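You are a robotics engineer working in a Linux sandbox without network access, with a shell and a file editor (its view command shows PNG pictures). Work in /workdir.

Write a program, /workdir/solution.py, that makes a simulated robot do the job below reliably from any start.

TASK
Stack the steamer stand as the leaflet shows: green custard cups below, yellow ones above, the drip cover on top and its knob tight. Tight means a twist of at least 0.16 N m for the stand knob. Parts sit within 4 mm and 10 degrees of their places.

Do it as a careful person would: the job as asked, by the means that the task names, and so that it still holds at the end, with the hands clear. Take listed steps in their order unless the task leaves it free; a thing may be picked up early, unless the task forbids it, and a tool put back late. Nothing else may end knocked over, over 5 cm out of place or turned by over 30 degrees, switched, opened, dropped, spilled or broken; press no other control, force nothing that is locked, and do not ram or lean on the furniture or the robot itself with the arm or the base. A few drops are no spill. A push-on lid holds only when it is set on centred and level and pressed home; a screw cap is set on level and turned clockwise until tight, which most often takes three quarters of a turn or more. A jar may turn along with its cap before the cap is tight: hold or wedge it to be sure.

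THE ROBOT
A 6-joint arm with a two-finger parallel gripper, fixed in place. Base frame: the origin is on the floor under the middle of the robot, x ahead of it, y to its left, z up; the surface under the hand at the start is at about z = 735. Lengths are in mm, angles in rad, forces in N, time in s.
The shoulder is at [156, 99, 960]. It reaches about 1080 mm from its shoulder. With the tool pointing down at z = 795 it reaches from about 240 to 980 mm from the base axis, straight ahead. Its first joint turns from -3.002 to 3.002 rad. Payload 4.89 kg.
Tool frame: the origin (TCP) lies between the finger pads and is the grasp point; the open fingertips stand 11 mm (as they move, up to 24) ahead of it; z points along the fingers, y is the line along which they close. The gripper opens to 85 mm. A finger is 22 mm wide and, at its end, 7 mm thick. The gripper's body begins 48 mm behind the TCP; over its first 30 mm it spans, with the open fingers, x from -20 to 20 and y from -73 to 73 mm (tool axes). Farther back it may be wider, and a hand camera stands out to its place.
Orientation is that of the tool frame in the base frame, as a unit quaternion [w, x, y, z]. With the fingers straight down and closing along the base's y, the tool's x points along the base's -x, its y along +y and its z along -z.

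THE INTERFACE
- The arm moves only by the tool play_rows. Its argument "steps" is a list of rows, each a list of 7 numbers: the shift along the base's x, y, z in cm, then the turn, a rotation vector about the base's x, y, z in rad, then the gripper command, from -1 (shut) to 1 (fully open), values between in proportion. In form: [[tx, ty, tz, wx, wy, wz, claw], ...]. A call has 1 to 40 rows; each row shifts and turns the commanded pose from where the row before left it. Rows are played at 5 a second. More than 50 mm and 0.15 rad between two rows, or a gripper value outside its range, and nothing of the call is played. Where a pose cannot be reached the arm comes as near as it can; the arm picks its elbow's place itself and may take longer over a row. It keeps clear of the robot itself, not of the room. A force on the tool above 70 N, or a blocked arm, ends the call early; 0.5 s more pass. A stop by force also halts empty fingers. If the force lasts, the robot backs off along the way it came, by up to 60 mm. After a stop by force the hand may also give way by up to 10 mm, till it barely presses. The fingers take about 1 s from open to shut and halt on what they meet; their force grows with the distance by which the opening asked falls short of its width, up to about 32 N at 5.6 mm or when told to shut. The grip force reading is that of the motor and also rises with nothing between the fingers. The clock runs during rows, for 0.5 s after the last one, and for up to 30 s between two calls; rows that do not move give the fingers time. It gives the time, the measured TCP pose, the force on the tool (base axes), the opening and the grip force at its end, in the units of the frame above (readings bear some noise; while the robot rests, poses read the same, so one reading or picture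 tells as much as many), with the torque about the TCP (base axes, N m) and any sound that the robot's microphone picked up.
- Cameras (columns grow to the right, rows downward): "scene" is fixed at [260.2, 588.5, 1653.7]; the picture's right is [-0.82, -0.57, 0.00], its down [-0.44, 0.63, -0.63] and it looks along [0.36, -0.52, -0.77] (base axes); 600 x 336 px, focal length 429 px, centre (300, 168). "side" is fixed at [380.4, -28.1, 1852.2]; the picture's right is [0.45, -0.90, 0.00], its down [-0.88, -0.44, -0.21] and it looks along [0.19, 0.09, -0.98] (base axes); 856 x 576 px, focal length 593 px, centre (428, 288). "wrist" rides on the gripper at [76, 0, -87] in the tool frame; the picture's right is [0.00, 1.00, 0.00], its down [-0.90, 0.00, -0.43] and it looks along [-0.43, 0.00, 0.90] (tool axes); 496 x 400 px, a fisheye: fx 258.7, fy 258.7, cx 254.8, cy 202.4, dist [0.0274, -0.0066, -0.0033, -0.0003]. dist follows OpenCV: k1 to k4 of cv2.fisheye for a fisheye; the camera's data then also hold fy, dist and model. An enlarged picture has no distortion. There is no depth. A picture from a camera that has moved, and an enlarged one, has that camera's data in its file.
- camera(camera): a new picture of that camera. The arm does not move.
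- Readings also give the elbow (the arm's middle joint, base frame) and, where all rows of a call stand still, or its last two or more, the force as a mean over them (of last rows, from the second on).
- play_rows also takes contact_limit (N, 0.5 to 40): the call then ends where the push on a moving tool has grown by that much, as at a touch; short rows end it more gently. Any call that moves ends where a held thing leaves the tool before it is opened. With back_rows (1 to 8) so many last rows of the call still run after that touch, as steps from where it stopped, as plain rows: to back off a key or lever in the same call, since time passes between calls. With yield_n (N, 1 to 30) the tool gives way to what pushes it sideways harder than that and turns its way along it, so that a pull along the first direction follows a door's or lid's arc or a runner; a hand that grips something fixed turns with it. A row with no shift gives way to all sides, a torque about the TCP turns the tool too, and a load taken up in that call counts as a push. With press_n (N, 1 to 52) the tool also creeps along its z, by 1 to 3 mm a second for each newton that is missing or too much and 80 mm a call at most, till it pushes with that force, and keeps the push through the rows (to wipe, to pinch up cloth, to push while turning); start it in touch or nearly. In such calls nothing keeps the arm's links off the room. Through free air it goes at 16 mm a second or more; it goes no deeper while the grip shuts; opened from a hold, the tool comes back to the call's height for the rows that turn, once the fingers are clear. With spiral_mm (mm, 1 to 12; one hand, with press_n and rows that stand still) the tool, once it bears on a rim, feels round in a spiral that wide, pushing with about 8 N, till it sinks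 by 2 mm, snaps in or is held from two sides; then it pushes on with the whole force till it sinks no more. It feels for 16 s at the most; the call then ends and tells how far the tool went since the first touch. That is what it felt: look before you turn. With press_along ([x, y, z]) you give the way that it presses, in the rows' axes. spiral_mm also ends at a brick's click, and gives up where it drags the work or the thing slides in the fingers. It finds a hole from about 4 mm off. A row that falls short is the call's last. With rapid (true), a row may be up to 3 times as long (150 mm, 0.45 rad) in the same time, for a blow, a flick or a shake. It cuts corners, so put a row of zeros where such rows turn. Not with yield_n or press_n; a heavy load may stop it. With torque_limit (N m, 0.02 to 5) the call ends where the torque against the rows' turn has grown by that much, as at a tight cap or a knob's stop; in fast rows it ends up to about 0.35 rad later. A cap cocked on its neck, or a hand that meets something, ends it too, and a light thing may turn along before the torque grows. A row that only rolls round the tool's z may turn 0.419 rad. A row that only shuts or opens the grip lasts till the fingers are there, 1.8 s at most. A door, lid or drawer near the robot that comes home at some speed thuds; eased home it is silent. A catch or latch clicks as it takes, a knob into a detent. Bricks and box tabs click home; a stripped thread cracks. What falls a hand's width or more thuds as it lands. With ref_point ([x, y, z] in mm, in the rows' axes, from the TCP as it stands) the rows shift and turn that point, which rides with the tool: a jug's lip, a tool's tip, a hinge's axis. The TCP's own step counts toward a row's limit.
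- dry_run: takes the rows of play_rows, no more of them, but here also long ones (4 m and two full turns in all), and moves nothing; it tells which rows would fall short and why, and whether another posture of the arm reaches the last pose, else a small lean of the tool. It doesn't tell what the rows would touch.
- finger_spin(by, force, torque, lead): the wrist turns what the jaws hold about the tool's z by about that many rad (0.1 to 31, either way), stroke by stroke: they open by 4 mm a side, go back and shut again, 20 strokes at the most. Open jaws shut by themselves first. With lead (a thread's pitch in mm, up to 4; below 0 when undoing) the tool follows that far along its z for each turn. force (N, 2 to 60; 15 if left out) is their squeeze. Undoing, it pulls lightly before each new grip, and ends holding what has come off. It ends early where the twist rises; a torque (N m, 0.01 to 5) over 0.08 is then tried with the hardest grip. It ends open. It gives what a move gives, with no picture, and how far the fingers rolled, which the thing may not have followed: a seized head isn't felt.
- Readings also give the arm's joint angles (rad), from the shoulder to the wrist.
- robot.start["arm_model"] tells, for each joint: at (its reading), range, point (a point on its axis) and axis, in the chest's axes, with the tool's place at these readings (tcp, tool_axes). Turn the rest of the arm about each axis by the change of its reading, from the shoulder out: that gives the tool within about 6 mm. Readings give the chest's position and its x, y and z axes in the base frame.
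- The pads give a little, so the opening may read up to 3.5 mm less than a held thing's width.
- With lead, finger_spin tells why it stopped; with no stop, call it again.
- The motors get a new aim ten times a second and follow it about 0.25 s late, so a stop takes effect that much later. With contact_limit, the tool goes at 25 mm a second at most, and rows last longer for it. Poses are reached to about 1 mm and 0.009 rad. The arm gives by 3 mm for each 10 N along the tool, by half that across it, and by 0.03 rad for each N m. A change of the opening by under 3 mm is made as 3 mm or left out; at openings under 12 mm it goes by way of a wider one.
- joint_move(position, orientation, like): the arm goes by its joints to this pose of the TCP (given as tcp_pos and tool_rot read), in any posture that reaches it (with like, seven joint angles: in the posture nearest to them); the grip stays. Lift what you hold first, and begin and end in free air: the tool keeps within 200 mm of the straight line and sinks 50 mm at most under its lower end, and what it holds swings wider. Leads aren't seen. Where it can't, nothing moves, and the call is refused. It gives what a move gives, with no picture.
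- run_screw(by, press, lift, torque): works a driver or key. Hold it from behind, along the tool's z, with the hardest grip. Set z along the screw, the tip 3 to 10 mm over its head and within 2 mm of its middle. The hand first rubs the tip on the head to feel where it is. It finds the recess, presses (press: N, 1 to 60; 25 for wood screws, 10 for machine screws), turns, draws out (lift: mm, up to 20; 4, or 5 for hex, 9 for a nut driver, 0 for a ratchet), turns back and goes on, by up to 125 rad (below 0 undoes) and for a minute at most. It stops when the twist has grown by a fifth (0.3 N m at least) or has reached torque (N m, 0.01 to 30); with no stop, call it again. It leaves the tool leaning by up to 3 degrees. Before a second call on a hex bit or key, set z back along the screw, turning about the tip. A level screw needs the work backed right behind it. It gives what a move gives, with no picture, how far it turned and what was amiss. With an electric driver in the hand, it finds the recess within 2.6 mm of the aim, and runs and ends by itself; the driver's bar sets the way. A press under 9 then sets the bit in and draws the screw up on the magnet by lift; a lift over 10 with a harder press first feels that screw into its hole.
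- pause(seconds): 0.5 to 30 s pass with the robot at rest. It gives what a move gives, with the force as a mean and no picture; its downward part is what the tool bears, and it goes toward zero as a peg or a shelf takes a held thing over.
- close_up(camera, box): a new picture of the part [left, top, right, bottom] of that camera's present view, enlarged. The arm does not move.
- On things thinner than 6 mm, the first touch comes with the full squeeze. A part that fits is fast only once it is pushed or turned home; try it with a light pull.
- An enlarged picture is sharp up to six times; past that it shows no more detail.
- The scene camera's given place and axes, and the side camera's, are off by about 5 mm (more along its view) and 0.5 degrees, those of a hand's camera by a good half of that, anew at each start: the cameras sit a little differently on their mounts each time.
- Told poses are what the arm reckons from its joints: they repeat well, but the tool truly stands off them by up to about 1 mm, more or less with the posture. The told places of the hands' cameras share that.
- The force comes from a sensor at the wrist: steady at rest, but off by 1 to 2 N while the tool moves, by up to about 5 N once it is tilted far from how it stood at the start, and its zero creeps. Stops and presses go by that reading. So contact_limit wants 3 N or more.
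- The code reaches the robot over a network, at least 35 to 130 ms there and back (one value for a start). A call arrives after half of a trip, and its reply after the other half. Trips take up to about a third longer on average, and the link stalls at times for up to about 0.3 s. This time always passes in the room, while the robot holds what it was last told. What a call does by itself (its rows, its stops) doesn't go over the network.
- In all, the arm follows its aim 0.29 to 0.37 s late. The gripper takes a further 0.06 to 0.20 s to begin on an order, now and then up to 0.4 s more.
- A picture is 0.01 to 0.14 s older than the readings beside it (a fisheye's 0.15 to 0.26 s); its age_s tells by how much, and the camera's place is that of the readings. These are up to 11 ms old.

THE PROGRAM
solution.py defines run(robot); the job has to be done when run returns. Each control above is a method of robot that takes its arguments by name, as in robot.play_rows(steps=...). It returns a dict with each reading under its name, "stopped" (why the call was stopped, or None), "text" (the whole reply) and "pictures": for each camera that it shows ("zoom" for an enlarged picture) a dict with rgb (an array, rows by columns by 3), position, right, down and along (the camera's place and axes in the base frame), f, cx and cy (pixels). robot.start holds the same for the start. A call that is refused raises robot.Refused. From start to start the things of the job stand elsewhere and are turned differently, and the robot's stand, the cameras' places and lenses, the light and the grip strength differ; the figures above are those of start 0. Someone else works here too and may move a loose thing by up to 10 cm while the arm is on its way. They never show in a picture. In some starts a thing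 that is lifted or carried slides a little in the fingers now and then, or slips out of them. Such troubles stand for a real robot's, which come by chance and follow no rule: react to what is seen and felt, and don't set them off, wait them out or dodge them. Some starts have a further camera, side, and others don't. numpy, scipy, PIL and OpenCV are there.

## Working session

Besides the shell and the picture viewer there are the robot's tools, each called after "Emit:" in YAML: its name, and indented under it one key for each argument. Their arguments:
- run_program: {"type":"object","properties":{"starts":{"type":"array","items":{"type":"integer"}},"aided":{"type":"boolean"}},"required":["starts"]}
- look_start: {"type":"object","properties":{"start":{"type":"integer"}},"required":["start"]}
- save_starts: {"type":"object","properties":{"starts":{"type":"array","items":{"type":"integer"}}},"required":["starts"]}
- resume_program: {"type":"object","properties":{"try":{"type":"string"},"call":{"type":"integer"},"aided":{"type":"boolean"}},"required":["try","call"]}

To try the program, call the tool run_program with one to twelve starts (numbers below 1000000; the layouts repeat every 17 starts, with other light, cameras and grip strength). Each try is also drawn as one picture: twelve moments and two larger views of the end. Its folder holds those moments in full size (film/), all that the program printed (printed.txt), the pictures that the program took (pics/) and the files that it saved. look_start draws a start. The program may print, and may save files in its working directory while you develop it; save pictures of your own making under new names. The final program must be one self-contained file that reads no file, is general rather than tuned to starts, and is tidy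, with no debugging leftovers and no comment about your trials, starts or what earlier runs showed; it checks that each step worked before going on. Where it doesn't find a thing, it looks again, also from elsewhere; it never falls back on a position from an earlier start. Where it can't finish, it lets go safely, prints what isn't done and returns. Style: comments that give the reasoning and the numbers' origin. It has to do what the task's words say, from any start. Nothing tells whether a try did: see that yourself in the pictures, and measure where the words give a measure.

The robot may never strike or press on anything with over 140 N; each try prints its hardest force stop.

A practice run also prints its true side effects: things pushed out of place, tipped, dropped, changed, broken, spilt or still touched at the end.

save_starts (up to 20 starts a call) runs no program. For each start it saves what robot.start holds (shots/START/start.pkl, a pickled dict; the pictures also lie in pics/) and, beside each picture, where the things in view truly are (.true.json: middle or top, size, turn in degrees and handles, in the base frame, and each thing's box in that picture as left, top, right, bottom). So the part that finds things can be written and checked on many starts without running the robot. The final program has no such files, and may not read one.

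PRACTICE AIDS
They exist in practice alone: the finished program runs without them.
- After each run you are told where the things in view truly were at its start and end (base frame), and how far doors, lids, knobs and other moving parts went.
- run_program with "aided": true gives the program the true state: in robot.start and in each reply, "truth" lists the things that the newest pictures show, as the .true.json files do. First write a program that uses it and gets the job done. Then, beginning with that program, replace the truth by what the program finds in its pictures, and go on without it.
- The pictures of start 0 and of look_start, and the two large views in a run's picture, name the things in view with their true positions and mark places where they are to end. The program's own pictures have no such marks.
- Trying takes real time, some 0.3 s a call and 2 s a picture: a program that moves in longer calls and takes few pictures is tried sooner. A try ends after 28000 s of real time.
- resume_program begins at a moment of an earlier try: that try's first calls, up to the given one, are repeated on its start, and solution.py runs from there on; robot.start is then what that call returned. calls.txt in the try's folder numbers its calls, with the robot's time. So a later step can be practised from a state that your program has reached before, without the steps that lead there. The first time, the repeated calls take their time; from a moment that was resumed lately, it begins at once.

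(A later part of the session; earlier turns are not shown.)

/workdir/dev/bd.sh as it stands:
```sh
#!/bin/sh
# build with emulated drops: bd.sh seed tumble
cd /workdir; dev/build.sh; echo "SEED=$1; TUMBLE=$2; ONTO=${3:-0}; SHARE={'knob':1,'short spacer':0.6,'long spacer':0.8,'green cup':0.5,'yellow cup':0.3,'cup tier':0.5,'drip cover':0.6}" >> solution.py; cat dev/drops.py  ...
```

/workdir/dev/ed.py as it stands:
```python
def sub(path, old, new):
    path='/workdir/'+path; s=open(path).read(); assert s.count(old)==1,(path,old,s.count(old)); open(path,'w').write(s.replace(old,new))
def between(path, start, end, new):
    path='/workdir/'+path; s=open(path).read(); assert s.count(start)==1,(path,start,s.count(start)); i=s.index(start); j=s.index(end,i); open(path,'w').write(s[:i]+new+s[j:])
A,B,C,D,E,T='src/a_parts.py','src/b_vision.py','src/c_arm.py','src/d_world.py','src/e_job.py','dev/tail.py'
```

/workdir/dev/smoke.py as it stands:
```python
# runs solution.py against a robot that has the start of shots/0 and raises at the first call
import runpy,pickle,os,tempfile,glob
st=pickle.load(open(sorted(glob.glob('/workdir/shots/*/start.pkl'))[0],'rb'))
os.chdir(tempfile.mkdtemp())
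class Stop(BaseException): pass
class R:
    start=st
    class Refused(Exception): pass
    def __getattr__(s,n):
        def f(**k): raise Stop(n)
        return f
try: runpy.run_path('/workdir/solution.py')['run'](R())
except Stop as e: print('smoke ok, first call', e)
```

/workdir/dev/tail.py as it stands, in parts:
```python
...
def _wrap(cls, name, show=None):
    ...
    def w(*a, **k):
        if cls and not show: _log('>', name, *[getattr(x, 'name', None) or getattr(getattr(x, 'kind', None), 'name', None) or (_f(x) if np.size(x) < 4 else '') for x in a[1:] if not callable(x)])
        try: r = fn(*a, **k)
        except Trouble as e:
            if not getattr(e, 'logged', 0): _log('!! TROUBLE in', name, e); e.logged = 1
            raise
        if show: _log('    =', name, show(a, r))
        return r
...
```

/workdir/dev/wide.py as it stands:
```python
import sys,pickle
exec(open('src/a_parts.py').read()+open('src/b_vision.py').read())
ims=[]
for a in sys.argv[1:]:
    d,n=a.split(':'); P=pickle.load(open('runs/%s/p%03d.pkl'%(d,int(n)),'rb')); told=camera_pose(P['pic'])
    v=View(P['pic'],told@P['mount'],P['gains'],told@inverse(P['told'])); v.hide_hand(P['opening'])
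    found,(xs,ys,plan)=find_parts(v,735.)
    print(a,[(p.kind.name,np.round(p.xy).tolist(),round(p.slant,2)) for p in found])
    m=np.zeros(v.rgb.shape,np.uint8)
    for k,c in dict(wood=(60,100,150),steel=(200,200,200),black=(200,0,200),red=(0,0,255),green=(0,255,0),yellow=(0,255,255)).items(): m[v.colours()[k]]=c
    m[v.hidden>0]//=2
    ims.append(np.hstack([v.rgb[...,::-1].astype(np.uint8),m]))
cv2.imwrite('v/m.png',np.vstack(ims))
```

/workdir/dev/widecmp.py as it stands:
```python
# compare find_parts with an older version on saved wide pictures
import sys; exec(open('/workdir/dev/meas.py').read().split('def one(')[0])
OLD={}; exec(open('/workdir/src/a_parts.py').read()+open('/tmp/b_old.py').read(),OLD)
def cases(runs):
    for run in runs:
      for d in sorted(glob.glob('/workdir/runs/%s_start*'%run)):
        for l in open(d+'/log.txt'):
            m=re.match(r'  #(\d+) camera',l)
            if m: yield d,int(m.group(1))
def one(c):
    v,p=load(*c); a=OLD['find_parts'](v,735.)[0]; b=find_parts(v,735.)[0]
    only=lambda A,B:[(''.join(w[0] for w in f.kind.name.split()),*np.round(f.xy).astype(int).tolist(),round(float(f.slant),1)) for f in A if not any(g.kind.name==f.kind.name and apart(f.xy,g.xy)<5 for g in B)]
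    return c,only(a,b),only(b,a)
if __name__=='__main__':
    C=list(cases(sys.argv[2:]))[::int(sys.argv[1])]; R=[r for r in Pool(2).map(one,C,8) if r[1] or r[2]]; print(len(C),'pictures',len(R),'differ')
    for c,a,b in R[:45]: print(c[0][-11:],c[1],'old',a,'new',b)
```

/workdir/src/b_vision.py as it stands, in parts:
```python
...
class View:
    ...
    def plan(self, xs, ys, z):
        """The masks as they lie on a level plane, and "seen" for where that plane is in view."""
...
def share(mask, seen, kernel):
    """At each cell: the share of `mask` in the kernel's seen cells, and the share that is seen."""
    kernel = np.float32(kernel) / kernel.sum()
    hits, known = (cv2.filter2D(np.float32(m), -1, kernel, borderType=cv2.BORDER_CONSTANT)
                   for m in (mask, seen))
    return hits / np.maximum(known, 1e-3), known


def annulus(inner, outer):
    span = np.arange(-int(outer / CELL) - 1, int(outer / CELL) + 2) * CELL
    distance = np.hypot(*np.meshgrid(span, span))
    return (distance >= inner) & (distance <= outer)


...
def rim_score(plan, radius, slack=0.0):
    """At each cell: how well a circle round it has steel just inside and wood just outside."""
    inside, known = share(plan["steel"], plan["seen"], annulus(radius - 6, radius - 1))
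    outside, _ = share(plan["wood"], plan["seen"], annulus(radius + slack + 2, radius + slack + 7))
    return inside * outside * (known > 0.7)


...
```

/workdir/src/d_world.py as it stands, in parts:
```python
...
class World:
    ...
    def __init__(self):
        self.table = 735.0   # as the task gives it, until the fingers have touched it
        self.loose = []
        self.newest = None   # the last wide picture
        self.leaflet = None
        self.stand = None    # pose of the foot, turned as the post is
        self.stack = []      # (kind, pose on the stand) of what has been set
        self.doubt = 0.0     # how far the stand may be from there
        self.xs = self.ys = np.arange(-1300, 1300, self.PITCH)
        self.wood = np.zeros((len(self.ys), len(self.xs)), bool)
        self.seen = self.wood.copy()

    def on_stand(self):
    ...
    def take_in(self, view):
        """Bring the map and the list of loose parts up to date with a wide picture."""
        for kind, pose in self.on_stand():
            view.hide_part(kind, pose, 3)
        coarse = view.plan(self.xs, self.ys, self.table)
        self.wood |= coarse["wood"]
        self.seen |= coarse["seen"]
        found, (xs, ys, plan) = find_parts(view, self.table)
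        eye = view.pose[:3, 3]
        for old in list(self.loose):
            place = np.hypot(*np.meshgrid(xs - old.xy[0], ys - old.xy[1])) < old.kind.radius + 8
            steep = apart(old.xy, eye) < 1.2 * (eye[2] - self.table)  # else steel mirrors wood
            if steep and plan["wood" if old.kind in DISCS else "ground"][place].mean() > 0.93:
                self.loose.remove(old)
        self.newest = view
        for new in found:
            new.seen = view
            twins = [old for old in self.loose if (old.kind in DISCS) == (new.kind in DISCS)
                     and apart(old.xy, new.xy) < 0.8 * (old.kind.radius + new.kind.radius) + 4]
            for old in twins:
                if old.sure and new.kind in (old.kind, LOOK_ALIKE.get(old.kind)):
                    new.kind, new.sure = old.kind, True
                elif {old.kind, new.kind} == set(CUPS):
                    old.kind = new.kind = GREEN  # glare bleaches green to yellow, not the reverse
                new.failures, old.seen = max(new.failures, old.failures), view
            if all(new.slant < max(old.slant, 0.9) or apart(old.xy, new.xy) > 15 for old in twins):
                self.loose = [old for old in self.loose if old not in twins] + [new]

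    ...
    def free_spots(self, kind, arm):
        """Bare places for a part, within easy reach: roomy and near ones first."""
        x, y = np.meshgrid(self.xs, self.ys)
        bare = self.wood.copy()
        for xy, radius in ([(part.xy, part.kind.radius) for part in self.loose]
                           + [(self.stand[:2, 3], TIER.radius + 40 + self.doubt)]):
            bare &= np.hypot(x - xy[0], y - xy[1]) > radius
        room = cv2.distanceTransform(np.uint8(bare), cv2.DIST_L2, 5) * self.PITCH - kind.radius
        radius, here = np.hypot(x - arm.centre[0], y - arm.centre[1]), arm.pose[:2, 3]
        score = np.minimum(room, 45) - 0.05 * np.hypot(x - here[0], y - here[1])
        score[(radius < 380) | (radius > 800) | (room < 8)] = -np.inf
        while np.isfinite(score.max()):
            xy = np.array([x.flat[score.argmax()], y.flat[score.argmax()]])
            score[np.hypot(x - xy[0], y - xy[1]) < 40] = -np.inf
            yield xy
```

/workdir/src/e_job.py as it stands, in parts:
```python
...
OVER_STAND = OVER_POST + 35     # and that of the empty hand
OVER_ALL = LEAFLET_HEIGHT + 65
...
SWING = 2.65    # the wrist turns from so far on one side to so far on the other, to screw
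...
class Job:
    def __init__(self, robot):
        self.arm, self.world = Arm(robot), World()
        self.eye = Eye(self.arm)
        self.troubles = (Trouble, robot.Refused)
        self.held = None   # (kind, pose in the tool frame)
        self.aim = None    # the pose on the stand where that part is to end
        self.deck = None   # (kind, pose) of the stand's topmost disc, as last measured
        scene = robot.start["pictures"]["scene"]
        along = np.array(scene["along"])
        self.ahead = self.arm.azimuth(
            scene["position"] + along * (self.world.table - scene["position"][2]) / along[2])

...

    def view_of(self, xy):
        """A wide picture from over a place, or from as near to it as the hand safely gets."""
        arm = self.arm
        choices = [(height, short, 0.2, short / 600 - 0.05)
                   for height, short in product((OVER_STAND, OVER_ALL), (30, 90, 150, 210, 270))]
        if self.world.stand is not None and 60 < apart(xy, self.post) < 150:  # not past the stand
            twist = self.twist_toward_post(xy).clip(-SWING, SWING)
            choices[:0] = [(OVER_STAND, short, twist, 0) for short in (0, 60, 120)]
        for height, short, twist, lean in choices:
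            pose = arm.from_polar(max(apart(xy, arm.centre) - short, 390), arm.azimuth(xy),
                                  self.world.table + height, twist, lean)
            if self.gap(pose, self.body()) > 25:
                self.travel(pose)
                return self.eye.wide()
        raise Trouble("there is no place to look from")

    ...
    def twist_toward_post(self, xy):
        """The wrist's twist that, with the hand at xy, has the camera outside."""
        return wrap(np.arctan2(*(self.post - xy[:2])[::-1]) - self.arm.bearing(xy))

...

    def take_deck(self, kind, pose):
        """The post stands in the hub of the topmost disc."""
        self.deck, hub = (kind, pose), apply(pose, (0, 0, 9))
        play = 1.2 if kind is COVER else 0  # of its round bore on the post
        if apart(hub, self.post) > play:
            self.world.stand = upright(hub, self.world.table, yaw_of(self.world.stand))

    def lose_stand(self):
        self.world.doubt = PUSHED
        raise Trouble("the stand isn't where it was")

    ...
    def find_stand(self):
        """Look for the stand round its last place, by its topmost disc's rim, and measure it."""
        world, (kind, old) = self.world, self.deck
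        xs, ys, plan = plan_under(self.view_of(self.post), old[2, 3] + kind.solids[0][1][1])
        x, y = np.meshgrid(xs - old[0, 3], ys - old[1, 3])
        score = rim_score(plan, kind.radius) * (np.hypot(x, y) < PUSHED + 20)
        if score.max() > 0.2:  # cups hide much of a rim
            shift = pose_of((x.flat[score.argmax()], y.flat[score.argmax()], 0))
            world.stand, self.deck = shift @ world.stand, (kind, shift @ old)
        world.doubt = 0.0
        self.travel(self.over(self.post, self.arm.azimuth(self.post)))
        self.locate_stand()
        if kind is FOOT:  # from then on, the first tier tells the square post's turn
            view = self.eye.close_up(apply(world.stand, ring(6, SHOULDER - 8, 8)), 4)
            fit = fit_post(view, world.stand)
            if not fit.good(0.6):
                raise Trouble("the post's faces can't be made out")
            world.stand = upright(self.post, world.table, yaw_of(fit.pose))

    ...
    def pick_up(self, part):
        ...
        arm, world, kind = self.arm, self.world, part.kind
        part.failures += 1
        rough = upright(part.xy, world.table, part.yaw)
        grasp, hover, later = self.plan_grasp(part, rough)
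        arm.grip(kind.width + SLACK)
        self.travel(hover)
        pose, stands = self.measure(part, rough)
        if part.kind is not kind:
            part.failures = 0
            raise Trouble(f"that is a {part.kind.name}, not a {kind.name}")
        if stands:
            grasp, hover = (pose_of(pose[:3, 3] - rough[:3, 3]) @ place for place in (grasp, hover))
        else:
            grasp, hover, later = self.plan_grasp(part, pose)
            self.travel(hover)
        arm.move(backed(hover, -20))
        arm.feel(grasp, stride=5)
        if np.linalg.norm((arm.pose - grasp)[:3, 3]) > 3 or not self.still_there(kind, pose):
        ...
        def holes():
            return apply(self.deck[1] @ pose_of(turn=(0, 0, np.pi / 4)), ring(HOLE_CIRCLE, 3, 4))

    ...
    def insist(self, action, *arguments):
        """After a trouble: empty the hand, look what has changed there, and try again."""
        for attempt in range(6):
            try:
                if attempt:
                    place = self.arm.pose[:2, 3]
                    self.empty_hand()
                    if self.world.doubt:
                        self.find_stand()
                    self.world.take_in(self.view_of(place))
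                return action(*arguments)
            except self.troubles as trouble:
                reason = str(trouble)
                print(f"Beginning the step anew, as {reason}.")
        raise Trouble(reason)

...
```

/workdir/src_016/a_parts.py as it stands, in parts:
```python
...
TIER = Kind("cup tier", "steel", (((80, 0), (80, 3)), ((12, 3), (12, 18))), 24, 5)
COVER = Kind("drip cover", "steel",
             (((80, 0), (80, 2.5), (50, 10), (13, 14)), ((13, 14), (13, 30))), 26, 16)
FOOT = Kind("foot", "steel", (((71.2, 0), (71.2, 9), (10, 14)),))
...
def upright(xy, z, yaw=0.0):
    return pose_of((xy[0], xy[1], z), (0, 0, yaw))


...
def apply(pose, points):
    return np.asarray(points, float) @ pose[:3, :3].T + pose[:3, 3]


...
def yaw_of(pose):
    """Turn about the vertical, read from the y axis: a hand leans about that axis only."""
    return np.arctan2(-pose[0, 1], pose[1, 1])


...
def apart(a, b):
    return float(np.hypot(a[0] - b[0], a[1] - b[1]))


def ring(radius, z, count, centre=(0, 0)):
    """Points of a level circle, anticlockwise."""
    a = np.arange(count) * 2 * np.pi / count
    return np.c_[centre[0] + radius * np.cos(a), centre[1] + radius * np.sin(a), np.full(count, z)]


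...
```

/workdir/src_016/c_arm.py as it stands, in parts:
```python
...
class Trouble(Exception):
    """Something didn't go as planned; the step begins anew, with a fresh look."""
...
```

```bash
cd /workdir && python3 - <<'EOF'
exec(open('dev/ed.py').read())
between(E,'    def take_deck(self','    def lose_stand','''    def take_deck(self, kind, pose):
        """The post stands in the hub of the topmost disc; the median sets a stray picture aside."""
        self.deck, hub = (kind, pose), apply(pose, (0, 0, 9))
        play = 1.2 if kind is COVER else 0  # of its round bore on the post
        self.hubs.append(hub if apart(hub, self.post) > play else self.world.stand[:3, 3])
        self.world.stand = upright(np.median(self.hubs[-3:], axis=0), self.world.table,
                                   yaw_of(self.world.stand))

''')
sub(E,'''        self.deck = None   # (kind, pose) of the stand's topmost disc, as last measured
''','''        self.deck = None   # (kind, pose) of the stand's topmost disc, as last measured
        self.hubs = []     # the post's place, by each such measurement
''')
sub(E,"        world.doubt = 0.0\n","        world.doubt, self.hubs = 0.0, []\n")
EOF
grep -n camera runs/017_start12/log.txt | sed -n '30,34p' | cut -c1-30;  python3 dev/wide.py 017_start9:90 017_start12:107 017_start3:$(grep -A8 'DROPPED cup tier' runs/017_start3/log.txt | grep camera | grep -oE '#[0-9]+' | tr -d '#')
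```

```text
192:  #82 close_up {'camera': 
195:  #83 close_up {'camera': 
205:  #89 close_up {'camera': 
207:  #90 close_up {'camera': 
216:  #92 camera {'camera': 'w
017_start9:90 [('cup tier', [311.0, 617.0], np.float64(0.67)), ('yellow cup', [392.0, 886.0], np.float64(1.14)), ('green cup', [341.0, 793.0], np.float64(0.81)), ('yellow cup', [241.0, 778.0], np.float64(0.46))]
017_start12:107 [('green cup', [493.0, 337.0], np.float64(0.31)), ('short spacer', [725.0, 181.0], np.float64(1.28)), ('green cup', [562.0, 216.0], np.float64(0.82)), ('green cup', [265.0, 522.0], np.float64(0.78)), ('green cup', [337.0, 714.0], np.float64(1.18)), ('yellow cup', [600.0, 373.0], np.float64(0.57)), ('yellow cup', [402.0, 531.0], np.float64(0.47)), ('knob', [615.0, 271.0], np.float64(0.79))]
017_start3:124 [('green cup', [371.0, 501.0], np.float64(0.88)), ('yellow cup', [307.0, 744.0], np.float64(0.81))]
```

View /workdir/v/m.png

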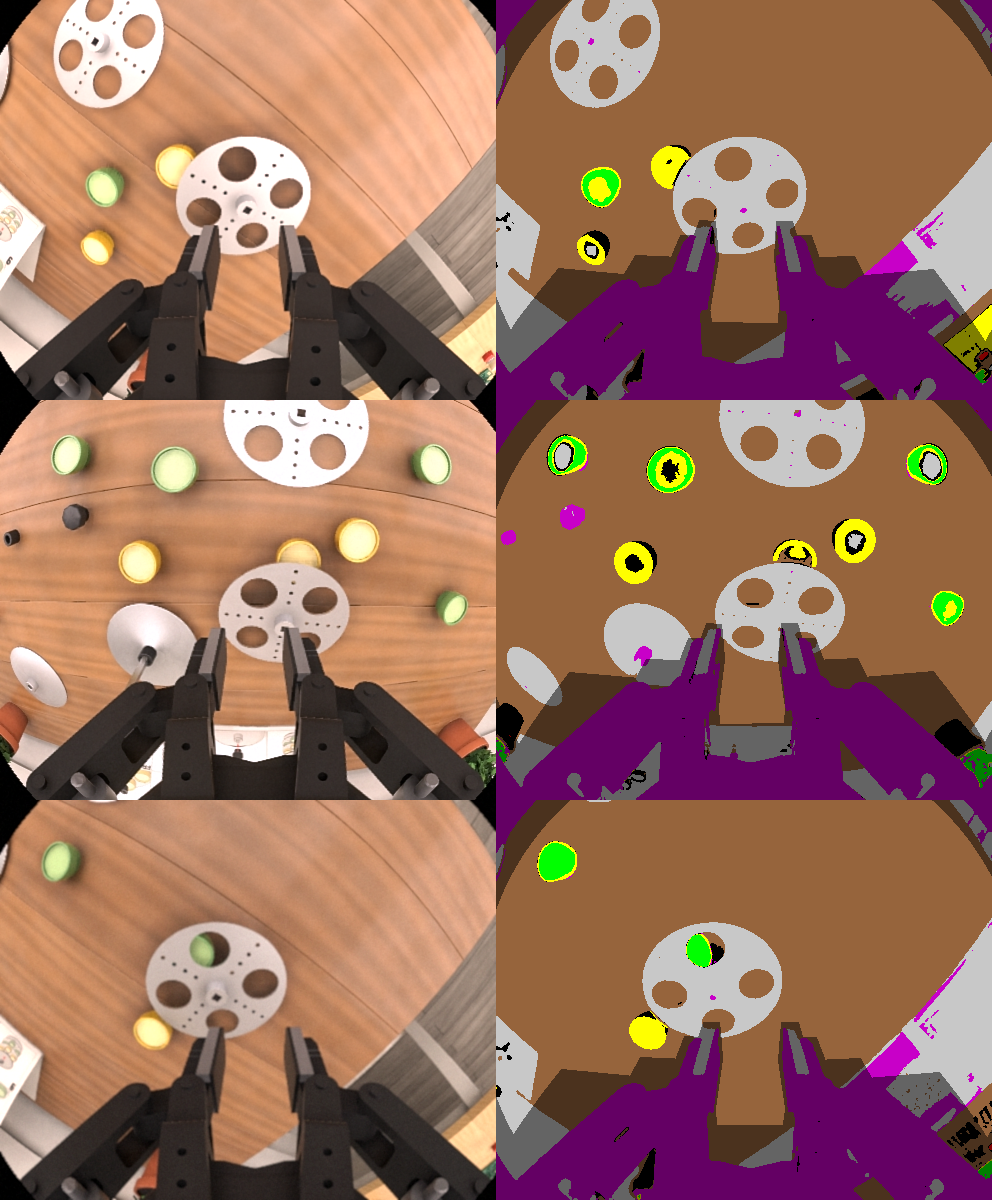

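```bash
cd /workdir && python3 - <<'EOF'
exec(open('dev/ed.py').read())
between(B,'def rim_score(','    x, y = np.meshgrid(xs, ys)\n    found = []','''def rim_score(plan, radius):
    """At each cell: how well a circle round it has steel just inside and wood just outside."""
    inside, known = share(plan["steel"], plan["seen"], annulus(radius - 6, radius - 1))
    outside, _ = share(plan["wood"], plan["seen"], annulus(radius + 2, radius + 7))
    return inside * outside * (known > 0.7)


def propped_score(plan):
    """The same for a disc with one side on a cup, which looks up to 12 mm larger."""
    whole = cv2.morphologyEx(np.uint8(plan["steel"]), cv2.MORPH_CLOSE, np.uint8(annulus(0, 26)))
    inside, known = share(whole & plan["seen"], plan["seen"], annulus(74, 79))
    outside, _ = share(plan["wood"], plan["seen"], annulus(94, 99))
    return cv2.GaussianBlur(inside * outside * (known > 0.7), (0, 0), 2)


def find_discs(xs, ys, plan):
    """The foot, the cover and the tiers. The foot is smaller; a tier shows wood in its holes."""
    scores = np.array([rim_score(plan, FOOT.radius), rim_score(plan, TIER.radius),
                       0.85 * propped_score(plan)])
''')
EOF
sed -i 's/for c,a,b in R\[:45\]: print/for c,a,b in R[:60]: print/' dev/widecmp.py; python3 dev/widecmp.py 5 017 | cut -c1-150 | sed 's/old \[\] new//' | paste - - 
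```

```text
232 pictures 21 differ	/017_start0 179  [('ct', 414, 7, 0.2), ('gc', 452, 48, 0.2), ('gc', 456, -29, 0.1)]
/017_start0 343  [('ct', 415, 6, 0.2), ('gc', 451, 47, 0.2), ('gc', 455, -30, 0.1), ('gc', 378, -35, 0.3)]	/017_start0 433  [('ct', 419, -3, 0.3), ('gc', 449, 36, 0.2), ('gc', 455, -39, 0.4)]
/017_start0 593  [('ct', 418, -4, 0.3), ('gc', 379, 34, 0.2), ('gc', 454, 37, 0.2), ('gc', 382, -43, 0.4), ('gc', 459, -39, 0.4)]	/017_start1 153  [('dc', 679, 541, 0.8)]
/017_start1 316  [('ct', 287, 675, 0.1)]	/017_start1 392  [('ct', 287, 673, 0.1), ('gc', 242, 659, 0.2)]
017_start12 244  [('ct', 533, 537, 0.6)]	017_start12 331  [('ct', 20, 984, 1.2)]
017_start12 412  [('ct', 526, 547, 0.2)]	017_start12 442  [('ct', 528, 547, 0.4)]
017_start12 513  [('ct', 525, 551, 0.4)]	017_start12 615  [('ct', 525, 545, 0.0)]
017_start12 665  [('ct', 518, 539, 0.6)]	/017_start3 163  [('dc', 542, 418, 0.9)]
/017_start3 235  [('dc', 569, 395, 0.8), ('gc', 625, 410, 1.0), ('ss', 579, 453, 0.8)]	/017_start3 416  [('ct', 559, 400, 0.3), ('gc', 505, 401, 0.2), ('gc', 559, 456, 0.3), ('gc', 615, 400, 0.5)]
/017_start3 487  [('ct', 571, 407, 0.8), ('gc', 518, 409, 0.7), ('gc', 629, 414, 1.0)]	/017_start3 538  [('ct', 571, 404, 0.7), ('gc', 516, 405, 0.6), ('gc', 569, 459, 0.7), ('gc', 632, 404, 0.9)]
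/017_start3 679  [('ct', 214, 695, 0.4), ('gc', 211, 649, 0.3)]	/017_start6 267  [('ct', 643, -98, 0.4), ('gc', 605, -62, 0.3), ('gc', 679, -61, 0.5), ('gc', 681, -138, 0.5)]
```

```bash
cd /workdir && python3 dev/wide.py 017_start12:331 | cut -c1-300
```

```text
017_start12:331 [('cup tier', [20.0, 984.0], np.float64(1.23)), ('yellow cup', [406.0, 528.0], np.float64(0.37))]
```

View /workdir/v/m.png

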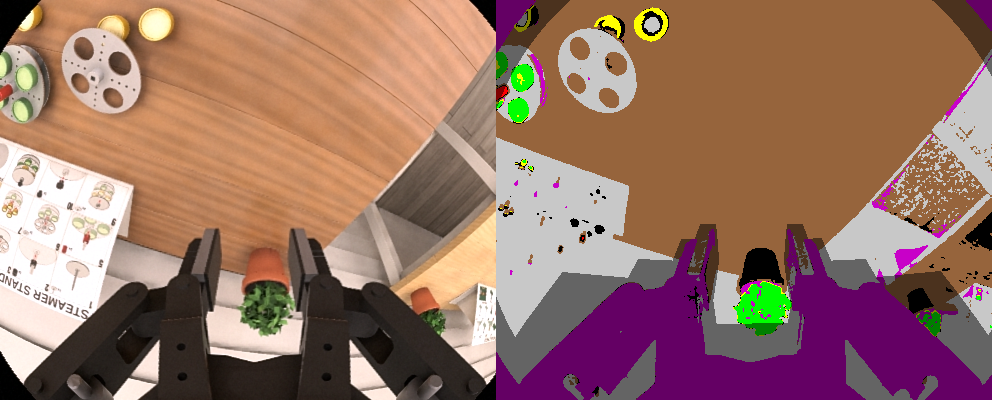

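```bash
cd /workdir && python3 - <<'EOF'
exec(open('dev/ed.py').read())
between(B,'def propped_score(','def find_discs','''def propped_score(plan):
    """The same for a disc with one side on a cup. It looks up to 12 mm larger, and so its
    holes may reach into the inner ring."""
    whole = cv2.morphologyEx(np.uint8(plan["steel"]), cv2.MORPH_CLOSE, np.uint8(annulus(0, 26)))
    (inside, known), (steel, _) = (share(mask & plan["seen"], plan["seen"], annulus(74, 79))
                                   for mask in (whole, plan["steel"]))
    outside, _ = share(plan["wood"], plan["seen"], annulus(94, 99))
    return cv2.GaussianBlur(inside * outside * (known > 0.7) * (steel > 0.55), (0, 0), 2)


''')
EOF
python3 dev/wide.py 017_start12:331 017_start12:107 017_start9:90 017_start3:124 | sed -E "s/np.float64//g; s/\('(green|yellow|short|knob)[^)]*\)\),?//g" | cut -c1-200; grep -n "camera {" runs/017_start0/log.txt | sed -n '28,42p' | grep -oE '#[0-9]+' | tr '\n' ' '; sed -n 635,648p runs/017_start0/log.txt | grep -E "camera|take_in" | cut -c1-200
```

```text
017_start12:331 []
017_start12:107 [       ]
017_start9:90 [('cup tier', [311.0, 617.0], (0.67)),   ]
017_start3:124 [('cup tier', [214.0, 699.0], (0.44)),   ]
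#193 #195 #197 #199 #216 #233 #255 #270 #272 #274 #276 #278 #280 #282 #284   #270 camera {'camera': 'wrist'}
    = take_in 8: ct(753,164) dc(770,-49) k(771,-303) *ss(649,-143) yc(575,331) yc(615,-319) yc(681,326) *yc(669,-221)
```

```bash
cd /workdir && grep -B1 "camera {" runs/017_start0/log.txt | grep -A1 travel | tr -d '\n' | sed 's/--/\n/g' | grep -E "#(28[6-9]|29[0-4]) " | cut -c1-90; python3 dev/wide.py 017_start0:286 017_start0:288 017_start0:292 | cut -c1-20
```

```text
    = travel [442.28, 0.19, 940.31, -2.21, 0.0]  #286 camera {'camera': 'wrist'}
    = travel [390.0, 0.28, 940.31, -0.52, 0.0]  #288 camera {'camera': 'wrist'}
    = travel [390.0, -0.25, 940.31, 1.49, 0.0]  #290 camera {'camera': 'wrist'}
    = travel [442.28, -0.16, 940.31, 2.65, 0.0]  #292 camera {'camera': 'wrist'}
    = travel [530.0, -0.34, 1074.81, 0.2, 0.0]  #294 camera {'camera': 'wrist'}
017_start0:286 [('dr
017_start0:288 [('ye
017_start0:292 [('dr
```

View /workdir/v/m.png

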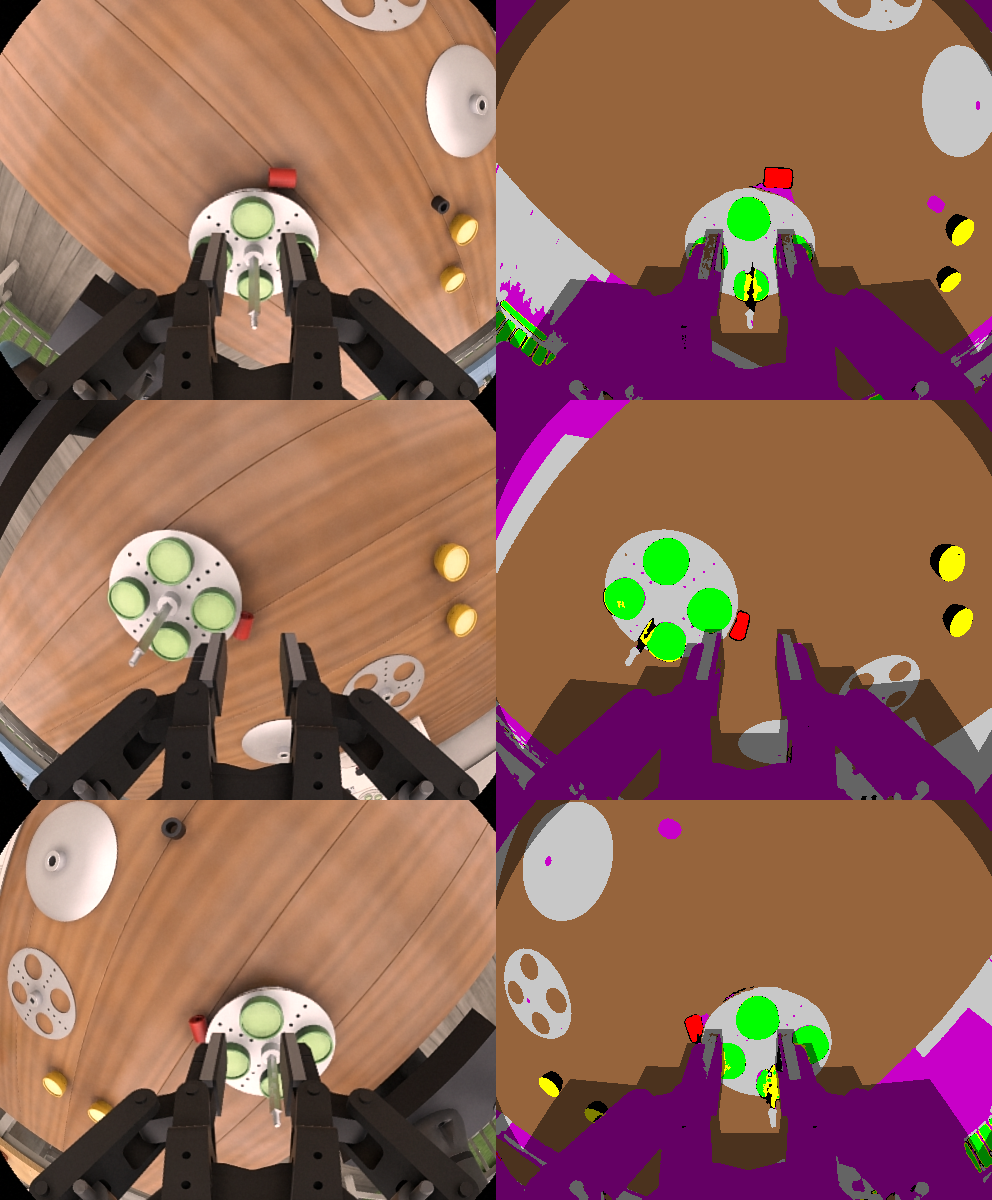

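```bash
cd /workdir && python3 - <<'EOF'
exec(open('dev/ed.py').read())
sub(D,'''        self.wood = np.zeros((len(self.ys), len(self.xs)), bool)
        self.seen = self.wood.copy()
''','''        # Cells that have been in view, that have ever shown wood, and that did so last time.
        self.seen, self.wood, self.bare = np.zeros((3, len(self.ys), len(self.xs)), bool)
''')
sub(D,'''        self.seen |= coarse["seen"]
''','''        self.seen |= coarse["seen"]
        self.bare = np.where(coarse["seen"], coarse["wood"], self.bare)
''')
sub(D,"        bare = self.wood.copy()\n","        bare = self.bare.copy()\n")
sub(D,"apart(old.xy, new.xy) < 0.8 * (old.kind.radius + new.kind.radius) + 4]","apart(old.xy, new.xy) < max(old.kind.radius, new.kind.radius) + 10]")
sub(E,'''            part.failures = 0
            raise Trouble(f"that is a''','''            raise Trouble(f"that is a''')
sub(E,'''    def view_of(self, xy):
        """A wide picture from over a place, or from as near to it as the hand safely gets."""
        arm = self.arm
        choices = [(height, short, 0.2, short / 600 - 0.05)
                   for height, short in product((OVER_STAND, OVER_ALL), (30, 90, 150, 210, 270))]
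        if self.world.stand is not None and 60 < apart(xy, self.post) < 150:  # not past the stand
            twist = self.twist_toward_post(xy).clip(-SWING, SWING)
            choices[:0] = [(OVER_STAND, short, twist, 0) for short in (0, 60, 120)]
''','''    def view_of(self, xy, lowest=OVER_STAND):
        """A wide picture from over a place, or from as near to it as the hand safely gets."""
        arm = self.arm
        choices = [(height, short, 0.2, short / 600 - 0.05)
                   for height, short in product((lowest, OVER_ALL), (30, 90, 150, 210, 270))]
        if self.world.stand is not None and 60 < apart(xy, self.post) < 150:  # not past the stand
            twist = self.twist_toward_post(xy).clip(-SWING, SWING)
            choices[:0] = [(lowest, short, twist, 0) for short in (0, 60, 120)]
''')
sub(E,'''                    self.world.take_in(self.view_of(place))
''','''                    for height in (OVER_STAND, OVER_ALL):  # from low down, the fingers hide much
                        self.world.take_in(self.view_of(place, height))
''')
sub(E,"for attempt in range(6):","for attempt in range(8):")
EOF
sed -n '/def take_in/,/def beside/p' src/d_world.py; dev/bd.sh 3 1.0 0.2 && python3 dev/smoke.py | tail -3
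```

```text
    def take_in(self, view):
        """Bring the map and the list of loose parts up to date with a wide picture."""
        for kind, pose in self.on_stand():
            view.hide_part(kind, pose, 3)
        coarse = view.plan(self.xs, self.ys, self.table)
        self.wood |= coarse["wood"]
        self.seen |= coarse["seen"]
        self.bare = np.where(coarse["seen"], coarse["wood"], self.bare)
        found, (xs, ys, plan) = find_parts(view, self.table)
        eye = view.pose[:3, 3]
        for old in list(self.loose):
            place = np.hypot(*np.meshgrid(xs - old.xy[0], ys - old.xy[1])) < old.kind.radius + 8
            steep = apart(old.xy, eye) < 1.2 * (eye[2] - self.table)  # else steel mirrors wood
            if steep and plan["wood" if old.kind in DISCS else "ground"][place].mean() > 0.93:
                self.loose.remove(old)
        self.newest = view
        for new in found:
            new.seen = view
            twins = [old for old in self.loose if (old.kind in DISCS) == (new.kind in DISCS)
                     and apart(old.xy, new.xy) < max(old.kind.radius, new.kind.radius) + 10]
            for old in twins:
                if old.sure and new.kind in (old.kind, LOOK_ALIKE.get(old.kind)):
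                    new.kind, new.sure = old.kind, True
                elif {old.kind, new.kind} == set(CUPS):
                    old.kind = new.kind = GREEN  # glare bleaches green to yellow, not the reverse
                new.failures, old.seen = max(new.failures, old.failures), view
            if all(new.slant < max(old.slant, 0.9) or apart(old.xy, new.xy) > 15 for old in twins):
                self.loose = [old for old in self.loose if old not in twins] + [new]

    def beside(self, part):
1699 solution.py
smoke ok, first call play_rows
```

```bash
cd /workdir && sed -i 's/< max(old.kind.radius, new.kind.radius) + 10\]/< 1.3 * max(old.kind.radius, new.kind.radius) + 6]/' src/d_world.py && dev/bd.sh 3 1.0 0.2 && python3 dev/smoke.py | tail -3
```

```text
1699 solution.py
smoke ok, first call play_rows
```

Emit:
run_program:
  starts: [9,12,1,3,6]
  aided: true

```text
start 9: the program ran to its end; ended at 2753 s after 1248 calls; force stops 0; side effects: none; picture: runs/018_start9/film.png
truly, at the start (base frame, mm): steamer stand foot middle [556.0, 570.0, 810.0], turned -48.0 degrees; short spacer middle [615.0, 359.0, 745.0], turned -10.0 degrees; cup tier middle [313.0, 618.0, 744.0], turned -45.0 degrees; green custard cup middle [338.0, 793.0, 750.0], turned -96.0 degrees; green custard cup middle [269.0, 406.0, 750.0], turned -179.0 degrees; green custard cup middle [578.0, 293.0, 750.0], turned -5.0 degrees; green custard cup middle [728.0, 279.0, 750.0], turned 119.0 degrees; long spacer middle [721.0, 174.0, 750.0], turned 30.0 degrees; cup tier middle [463.0, 725.0, 744.0], turned -45.0 degrees; yellow custard cup middle [237.0, 774.0, 750.0], turned -43.0 degrees; yellow custard cup middle [389.0, 885.0, 750.0], turned -179.0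 degrees; yellow custard cup middle [413.0, 480.0, 750.0], turned 54.0 degrees; yellow custard cup middle [645.0, 207.0, 750.0], turned 173.0 degrees; short spacer middle [387.0, 396.0, 745.0], turned 158.0 degrees; drip cover middle [718.0, 475.0, 750.0], turned -48.0 degrees; stand knob middle [466.0, 335.0, 749.0], turned -173.0 degrees
truly, at the end (base frame, mm): steamer stand foot middle [556.0, 570.0, 810.0], turned -48.0 degrees; short spacer middle [557.0, 570.0, 759.0], turned -128.0 degrees; cup tier middle [556.0, 570.0, 778.0], turned -48.0 degrees; green custard cup middle [559.0, 619.0, 773.0], turned -47.0 degrees; green custard cup middle [554.0, 520.0, 773.0], turned -156.0 degrees; green custard cup middle [606.0, 567.0, 773.0], turned -75.0 degrees; green custard cup middle [506.0, 573.0, 773.0], turned 93.0 degrees; long spacer middle [556.0, 571.0, 802.0], turned 63.0 degrees; cup tier middle [556.0, 570.0, 826.0], turned 41.0 degrees; yellow custard cup middle [559.0, 620.0, 821.0], turned 148.0 degrees; yellow custard cup middle [553.0, 521.0, 821.0], turned -1.0 degrees; yellow custard cup middle [606.0, 567.0, 821.0], turned 177.0 degrees; yellow custard cup middle [507.0, 575.0, 821.0], turned 150.0 degrees; short spacer middle [557.0, 570.0, 845.0], turned 158.0 degrees; drip cover middle [557.0, 571.0, 859.0], turned -4.0 degrees; stand knob middle [556.0, 570.0, 889.0], turned -67.0 degrees
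The stand is stacked and its knob is tight.

start 12: the program ran to its end; ended at 1157 s after 603 calls; force stops 0; side effects: none; picture: runs/018_start12/film.png
truly, at the start (base frame, mm): steamer stand foot middle [700.0, 458.0, 810.0], turned 35.0 degrees; short spacer middle [711.0, 610.0, 745.0], turned 73.0 degrees; cup tier middle [358.0, 386.0, 744.0], turned -138.0 degrees; green custard cup middle [268.0, 520.0, 750.0], turned -156.0 degrees; green custard cup middle [339.0, 711.0, 750.0], turned 38.0 degrees; green custard cup middle [492.0, 339.0, 750.0], turned -46.0 degrees; green custard cup middle [561.0, 216.0, 750.0], turned 124.0 degrees; long spacer middle [929.0, 175.0, 750.0], turned 33.0 degrees; cup tier middle [520.0, 640.0, 744.0], turned -52.0 degrees; yellow custard cup middle [403.0, 528.0, 750.0], turned -134.0 degrees; yellow custard cup middle [469.0, 501.0, 750.0], turned -139.0 degrees; yellow custard cup middle [597.0, 374.0, 750.0], turned -150.0 degrees; yellow custard cup middle [873.0, 69.0, 750.0], turned 172.0 degrees; short spacer middle [729.0, 176.0, 745.0], turned 94.0 degrees; drip cover middle [991.0, 322.0, 750.0], turned -171.0 degrees; stand knob middle [616.0, 270.0, 749.0], turned 109.0 degrees
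truly, at the end (base frame, mm): steamer stand foot middle [700.0, 458.0, 810.0], turned 35.0 degrees; short spacer middle [701.0, 458.0, 759.0], turned -162.0 degrees; cup tier middle [700.0, 458.0, 778.0], turned -146.0 degrees; green custard cup middle [709.0, 507.0, 773.0], turned 36.0 degrees; green custard cup middle [690.0, 408.0, 773.0], turned 41.0 degrees; green custard cup middle [749.0, 449.0, 773.0], turned 25.0 degrees; green custard cup middle [650.0, 468.0, 773.0], turned 91.0 degrees; long spacer middle [700.0, 458.0, 802.0], turned 48.0 degrees; cup tier middle [700.0, 458.0, 826.0], turned -56.0 degrees; yellow custard cup middle [709.0, 508.0, 821.0], turned 74.0 degrees; yellow custard cup middle [650.0, 467.0, 821.0], turned -169.0 degrees; yellow custard cup middle [749.0, 449.0, 821.0], turned -18.0 degrees; yellow custard cup middle [690.0, 408.0, 821.0], turned -115.0 degrees; short spacer middle [700.0, 458.0, 845.0], turned 61.0 degrees; drip cover middle [700.0, 458.0, 859.0], turned -159.0 degrees; stand knob middle [700.0, 458.0, 889.0], turned -124.0 degrees
The stand is stacked and its knob is tight.

start 1: the program ran to its end; ended at 1653 s after 845 calls; force stops 0; side effects: none; picture: runs/018_start1/film.png
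truly, at the start (base frame, mm): steamer stand foot middle [673.0, 519.0, 810.0], turned 38.0 degrees; short spacer middle [630.0, 395.0, 745.0], turned -115.0 degrees; cup tier middle [341.0, 391.0, 744.0], turned -176.0 degrees; green custard cup middle [227.0, 652.0, 750.0], turned 24.0 degrees; green custard cup middle [361.0, 853.0, 750.0], turned 45.0 degrees; green custard cup middle [946.0, 215.0, 750.0], turned -119.0 degrees; green custard cup middle [688.0, 275.0, 750.0], turned -137.0 degrees; long spacer middle [688.0, 681.0, 750.0], turned -88.0 degrees; cup tier middle [481.0, 651.0, 744.0], turned -31.0 degrees; yellow custard cup middle [238.0, 548.0, 750.0], turned 142.0 degrees; yellow custard cup middle [450.0, 880.0, 750.0], turned -61.0 degrees; yellow custard cup middle [916.0, 305.0, 750.0], turned -163.0 degrees; yellow custard cup middle [718.0, 146.0, 750.0], turned 68.0 degrees; short spacer middle [833.0, 250.0, 745.0], turned 141.0 degrees; drip cover middle [826.0, 412.0, 750.0], turned -44.0 degrees; stand knob middle [461.0, 215.0, 749.0], turned 14.0 degrees
truly, at the end (base frame, mm): steamer stand foot middle [672.0, 519.0, 810.0], turned 38.0 degrees; short spacer middle [673.0, 520.0, 759.0], turned -104.0 degrees; cup tier middle [672.0, 519.0, 826.0], turned -54.0 degrees; green custard cup middle [678.0, 568.0, 773.0], turned -132.0 degrees; green custard cup middle [667.0, 469.0, 773.0], turned 66.0 degrees; green custard cup middle [623.0, 526.0, 773.0], turned -142.0 degrees; green custard cup middle [722.0, 513.0, 773.0], turned 146.0 degrees; long spacer middle [672.0, 519.0, 802.0], turned -1.0 degrees; cup tier middle [672.0, 519.0, 778.0], turned -53.0 degrees; yellow custard cup middle [679.0, 568.0, 821.0],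 turned -26.0 degrees; yellow custard cup middle [665.0, 469.0, 821.0], turned 40.0 degrees; yellow custard cup middle [721.0, 511.0, 821.0], turned -14.0 degrees; yellow custard cup middle [622.0, 526.0, 821.0], turned 48.0 degrees; short spacer middle [673.0, 519.0, 845.0], turned 161.0 degrees; drip cover middle [673.0, 520.0, 859.0], turned -35.0 degrees; stand knob middle [672.0, 519.0, 889.0], turned -102.0 degrees
The stand is stacked and its knob is tight.

start 3: the program ran to its end; ended at 678 s after 331 calls; force stops 0; side effects: none; picture: runs/018_start3/film.png
truly, at the start (base frame, mm): steamer stand foot middle [549.0, 402.0, 810.0], turned -46.0 degrees; short spacer middle [626.0, 156.0, 745.0], turned 169.0 degrees; cup tier middle [272.0, 369.0, 744.0], turned 46.0 degrees; green custard cup middle [227.0, 641.0, 750.0], turned -110.0 degrees; green custard cup middle [367.0, 500.0, 750.0], turned 166.0 degrees; green custard cup middle [557.0, 239.0, 750.0], turned 111.0 degrees; green custard cup middle [872.0, 72.0, 750.0], turned 149.0 degrees; long spacer middle [468.0, 267.0, 750.0], turned 179.0 degrees; cup tier middle [516.0, 622.0, 744.0], turned -45.0 degrees; yellow custard cup middle [84.0, 438.0, 750.0], turned -134.0 degrees; yellow custard cup middle [301.0, 737.0, 750.0], turned -114.0 degrees; yellow custard cup middle [428.0, 206.0, 750.0], turned -11.0 degrees; yellow custard cup middle [533.0, 118.0, 750.0], turned -62.0 degrees; short spacer middle [894.0, 259.0, 745.0], turned -8.0 degrees; drip cover middle [759.0, 342.0, 750.0], turned -58.0 degrees; stand knob middle [742.0, 54.0, 749.0], turned -41.0 degrees
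truly, at the end (base frame, mm): 
Gave up, as the green cup isn't as it was seen. Not done: setting the green cup, setting the green cup, setting the long spacer, setting the cup tier, setting the yellow cup, setting the yellow cup, setting the yellow cup, setting the yellow cup, setting the short spacer, setting the drip cover, setting the knob, tightening the knob.

start 6: the program ran to its end; ended at 1042 s after 542 calls; force stops 0; side effects: none; picture: runs/018_start6/film.png
truly, at the start (base frame, mm): steamer stand foot middle [630.0, -100.0, 810.0], turned -90.0 degrees; short spacer middle [391.0, -226.0, 745.0], turned 65.0 degrees; cup tier middle [534.0, 80.0, 744.0], turned -93.0 degrees; green custard cup middle [479.0, 237.0, 750.0], turned 21.0 degrees; green custard cup middle [770.0, -101.0, 750.0], turned 147.0 degrees; green custard cup middle [719.0, -519.0, 750.0], turned -113.0 degrees; green custard cup middle [736.0, -434.0, 750.0], turned -122.0 degrees; long spacer middle [645.0, -425.0, 750.0], turned 29.0 degrees; cup tier middle [736.0, 104.0, 744.0], turned -74.0 degrees; yellow custard cup middle [410.0, -95.0, 750.0], turned 17.0 degrees; yellow custard cup middle [515.0, -130.0, 750.0], turned 75.0 degrees; yellow custard cup middle [644.0, -507.0, 750.0], turned -172.0 degrees; yellow custard cup middle [477.0, -249.0, 750.0], turned -46.0 degrees; short spacer middle [547.0, -481.0, 745.0], turned -20.0 degrees; drip cover middle [677.0, -276.0, 750.0], turned -91.0 degrees; stand knob middle [398.0, -332.0, 749.0], turned 14.0 degrees
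truly, at the end (base frame, mm): steamer stand foot middle [630.0, -100.0, 810.0], turned -90.0 degrees; short spacer middle [630.0, -101.0, 759.0], turned 100.0 degrees; cup tier middle [630.0, -100.0, 778.0], turned -90.0 degrees; green custard cup middle [664.0, -65.0, 773.0], turned -141.0 degrees; green custard cup middle [665.0, -136.0, 773.0], turned -97.0 degrees; green custard cup middle [594.0, -65.0, 773.0], turned -108.0 degrees; green custard cup middle [595.0, -136.0, 773.0], turned 18.0 degrees; long spacer middle [630.0, -100.0, 802.0], turned 125.0 degrees; cup tier middle [630.0, -100.0, 826.0], turned -90.0 degrees; yellow custard cup middle [665.0, -66.0, 821.0], turned -91.0 degrees; yellow custard cup middle [664.0, -135.0, 821.0], turned -161.0 degrees; yellow custard cup middle [594.0, -135.0, 821.0], turned -88.0 degrees; yellow custard cup middle [594.0, -64.0, 821.0], turned -55.0 degrees; short spacer middle [631.0, -100.0, 845.0], turned 14.0 degrees; drip cover middle [629.0, -100.0, 859.0], turned -77.0 degrees; stand knob middle [630.0, -100.0, 889.0], turned -104.0 degrees
The stand is stacked and its knob is tight.
```

```bash
cd /workdir && for s in 3 9; do echo == $s; grep -n -E '^!!|FALLEN|heard' runs/018_start$s/log.txt | grep -v 'fetch drop' | sed -E 's/d_tool.*TRUE/TRUE/; s/TROUBLE in //; s/ yaw [-0-9.]+//g; s/ z \[.*//' | cut -c1-140 | awk '{k=$0; sub(/^[0-9]+:/,"",k); if(k!=p) print; p=k}' | tail -32; done; grep -E "take_in|fit_standing" runs/018_start3/log.txt | tail -4 | cut -c1-200
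```

```text
== 3
100:!! measure the short spacer isn't as it was seen
145:!! DROPPED short spacer lean -0.1 way
179:!! measure the short spacer isn't as it was seen
273:!! DROPPED cup tier lean 0.0 onto green cup
379:!! DROPPED green cup lean -0.2 onto cup tier
413:!! measure the green cup isn't as it was seen
444:    fit FALLEN green cup q=0.92 n=135 [313.5, 784.6, 762.0] tilt 133.8 TRUE yellow custa [301.0, 737.0, 750.0] tilt 0
549:!! DROPPED green cup lean 0.1 way
583:    fit FALLEN green cup q=1.00 n=74 [880.8, 105.1, 749.8] tilt 180.0 TRUE green custar [872.0, 72.0, 750.0] tilt 0
680:!! measure the green cup isn't as it was seen
== 9
100:!! measure the short spacer isn't as it was seen
145:!! DROPPED short spacer lean 0.1 way
179:    fit FALLEN short spacer q=0.98 n=118 [622.1, 384.0, 745.5] tilt 90.9 TRUE short spacer [622.0, 384.0, 746.0] tilt 90
281:!! DROPPED cup tier lean 0.0 onto yellow cup
326:!! pick_up a move fell short (stopped in row 5: the held thing left the tool; the commanded pose is now the measured one)
421:!! DROPPED green cup lean -0.8 way
455:    fit FALLEN green cup q=0.99 n=73 [476.0, 291.3, 749.4] tilt 180.0 TRUE green custar [476.0, 292.0, 750.0] tilt 180
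613:!! DROPPED green cup lean 0.4 way
647:    fit FALLEN green cup q=1.00 n=73 [428.4, 789.8, 749.2] tilt 180.0 TRUE green custar [428.0, 791.0, 750.0] tilt 180
993:!! find no cup tier is in sight
2052:    fit FALLEN cup tier q=0.98 n=279 [165.1, 820.5, 760.0] tilt 11.9 TRUE cup tier [165.0, 821.0, 760.0] tilt 12
2344:!! DROPPED yellow cup lean -0.4 way
2378:    fit FALLEN yellow cup q=1.00 n=74 [298.8, 644.6, 749.4] tilt 180.0 TRUE yellow custa [299.0, 645.0, 750.0] tilt 180
2389:!! pick_up the yellow cup isn't between the fingers
2420:    fit FALLEN yellow cup q=1.00 n=73 [298.7, 644.4, 749.2] tilt 180.0 TRUE yellow custa [299.0, 645.0, 750.0] tilt 180
2574:!! DROPPED drip cover lean 0.0 onto knob
2607:    fit FALLEN drip cover q=1.00 n=120 [439.4, 376.5, 762.3] tilt 8.9 TRUE drip cover [439.0, 377.0, 762.0] tilt 9
2624:!! travel a move fell short (stopped in row 11: the held thing left the tool; the commanded pose is now the measured one)
2719:!! DROPPED knob lean -0.2 way
2753:    fit FALLEN knob q=0.98 n=128 [415.3, 359.5, 750.2] tilt 180.0 TRUE stand knob [416.0, 360.0, 750.0] tilt 180
2792:    fit FALLEN knob q=0.98 n=157 [352.6, 392.7, 752.2] tilt 94.2 TRUE stand knob [354.0, 393.0, 751.0] tilt 94
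    = take_in 10: ct(185,712) dc(756,340) *gc(228,636) k(741,53) ls(467,267) ss(592,264) yc(80,439) yc(426,205) yc(534,116) *yc(302,739)
    = take_in 10: ct(185,712) dc(756,340) *gc(228,637) k(741,53) ls(467,267) ss(592,264) yc(80,439) yc(426,205) yc(534,116) *yc(302,739)
    fit fit_standing green cup q=0.49 n=55 [224.7, 639.5, 735.3] yaw 0.0 tilt 0.0 d_tool [-1.2, 3.4, -0.3] [0.0, -0.0, -0.0] TRUE green custar [227.0, 641.0, 750.0] yaw -110.0 tilt 0 z [735.0, 765.0]
    fit fit_standing yellow cup q=0.63 n=72 [224.7, 639.5, 735.0] yaw 0.0 tilt 0.0 d_tool [-1.2, 3.5, 0.0] [0.0, -0.0, -0.0] TRUE green custar [227.0, 641.0, 750.0] yaw -110.0 tilt 0 z [735.0, 765.0]
```

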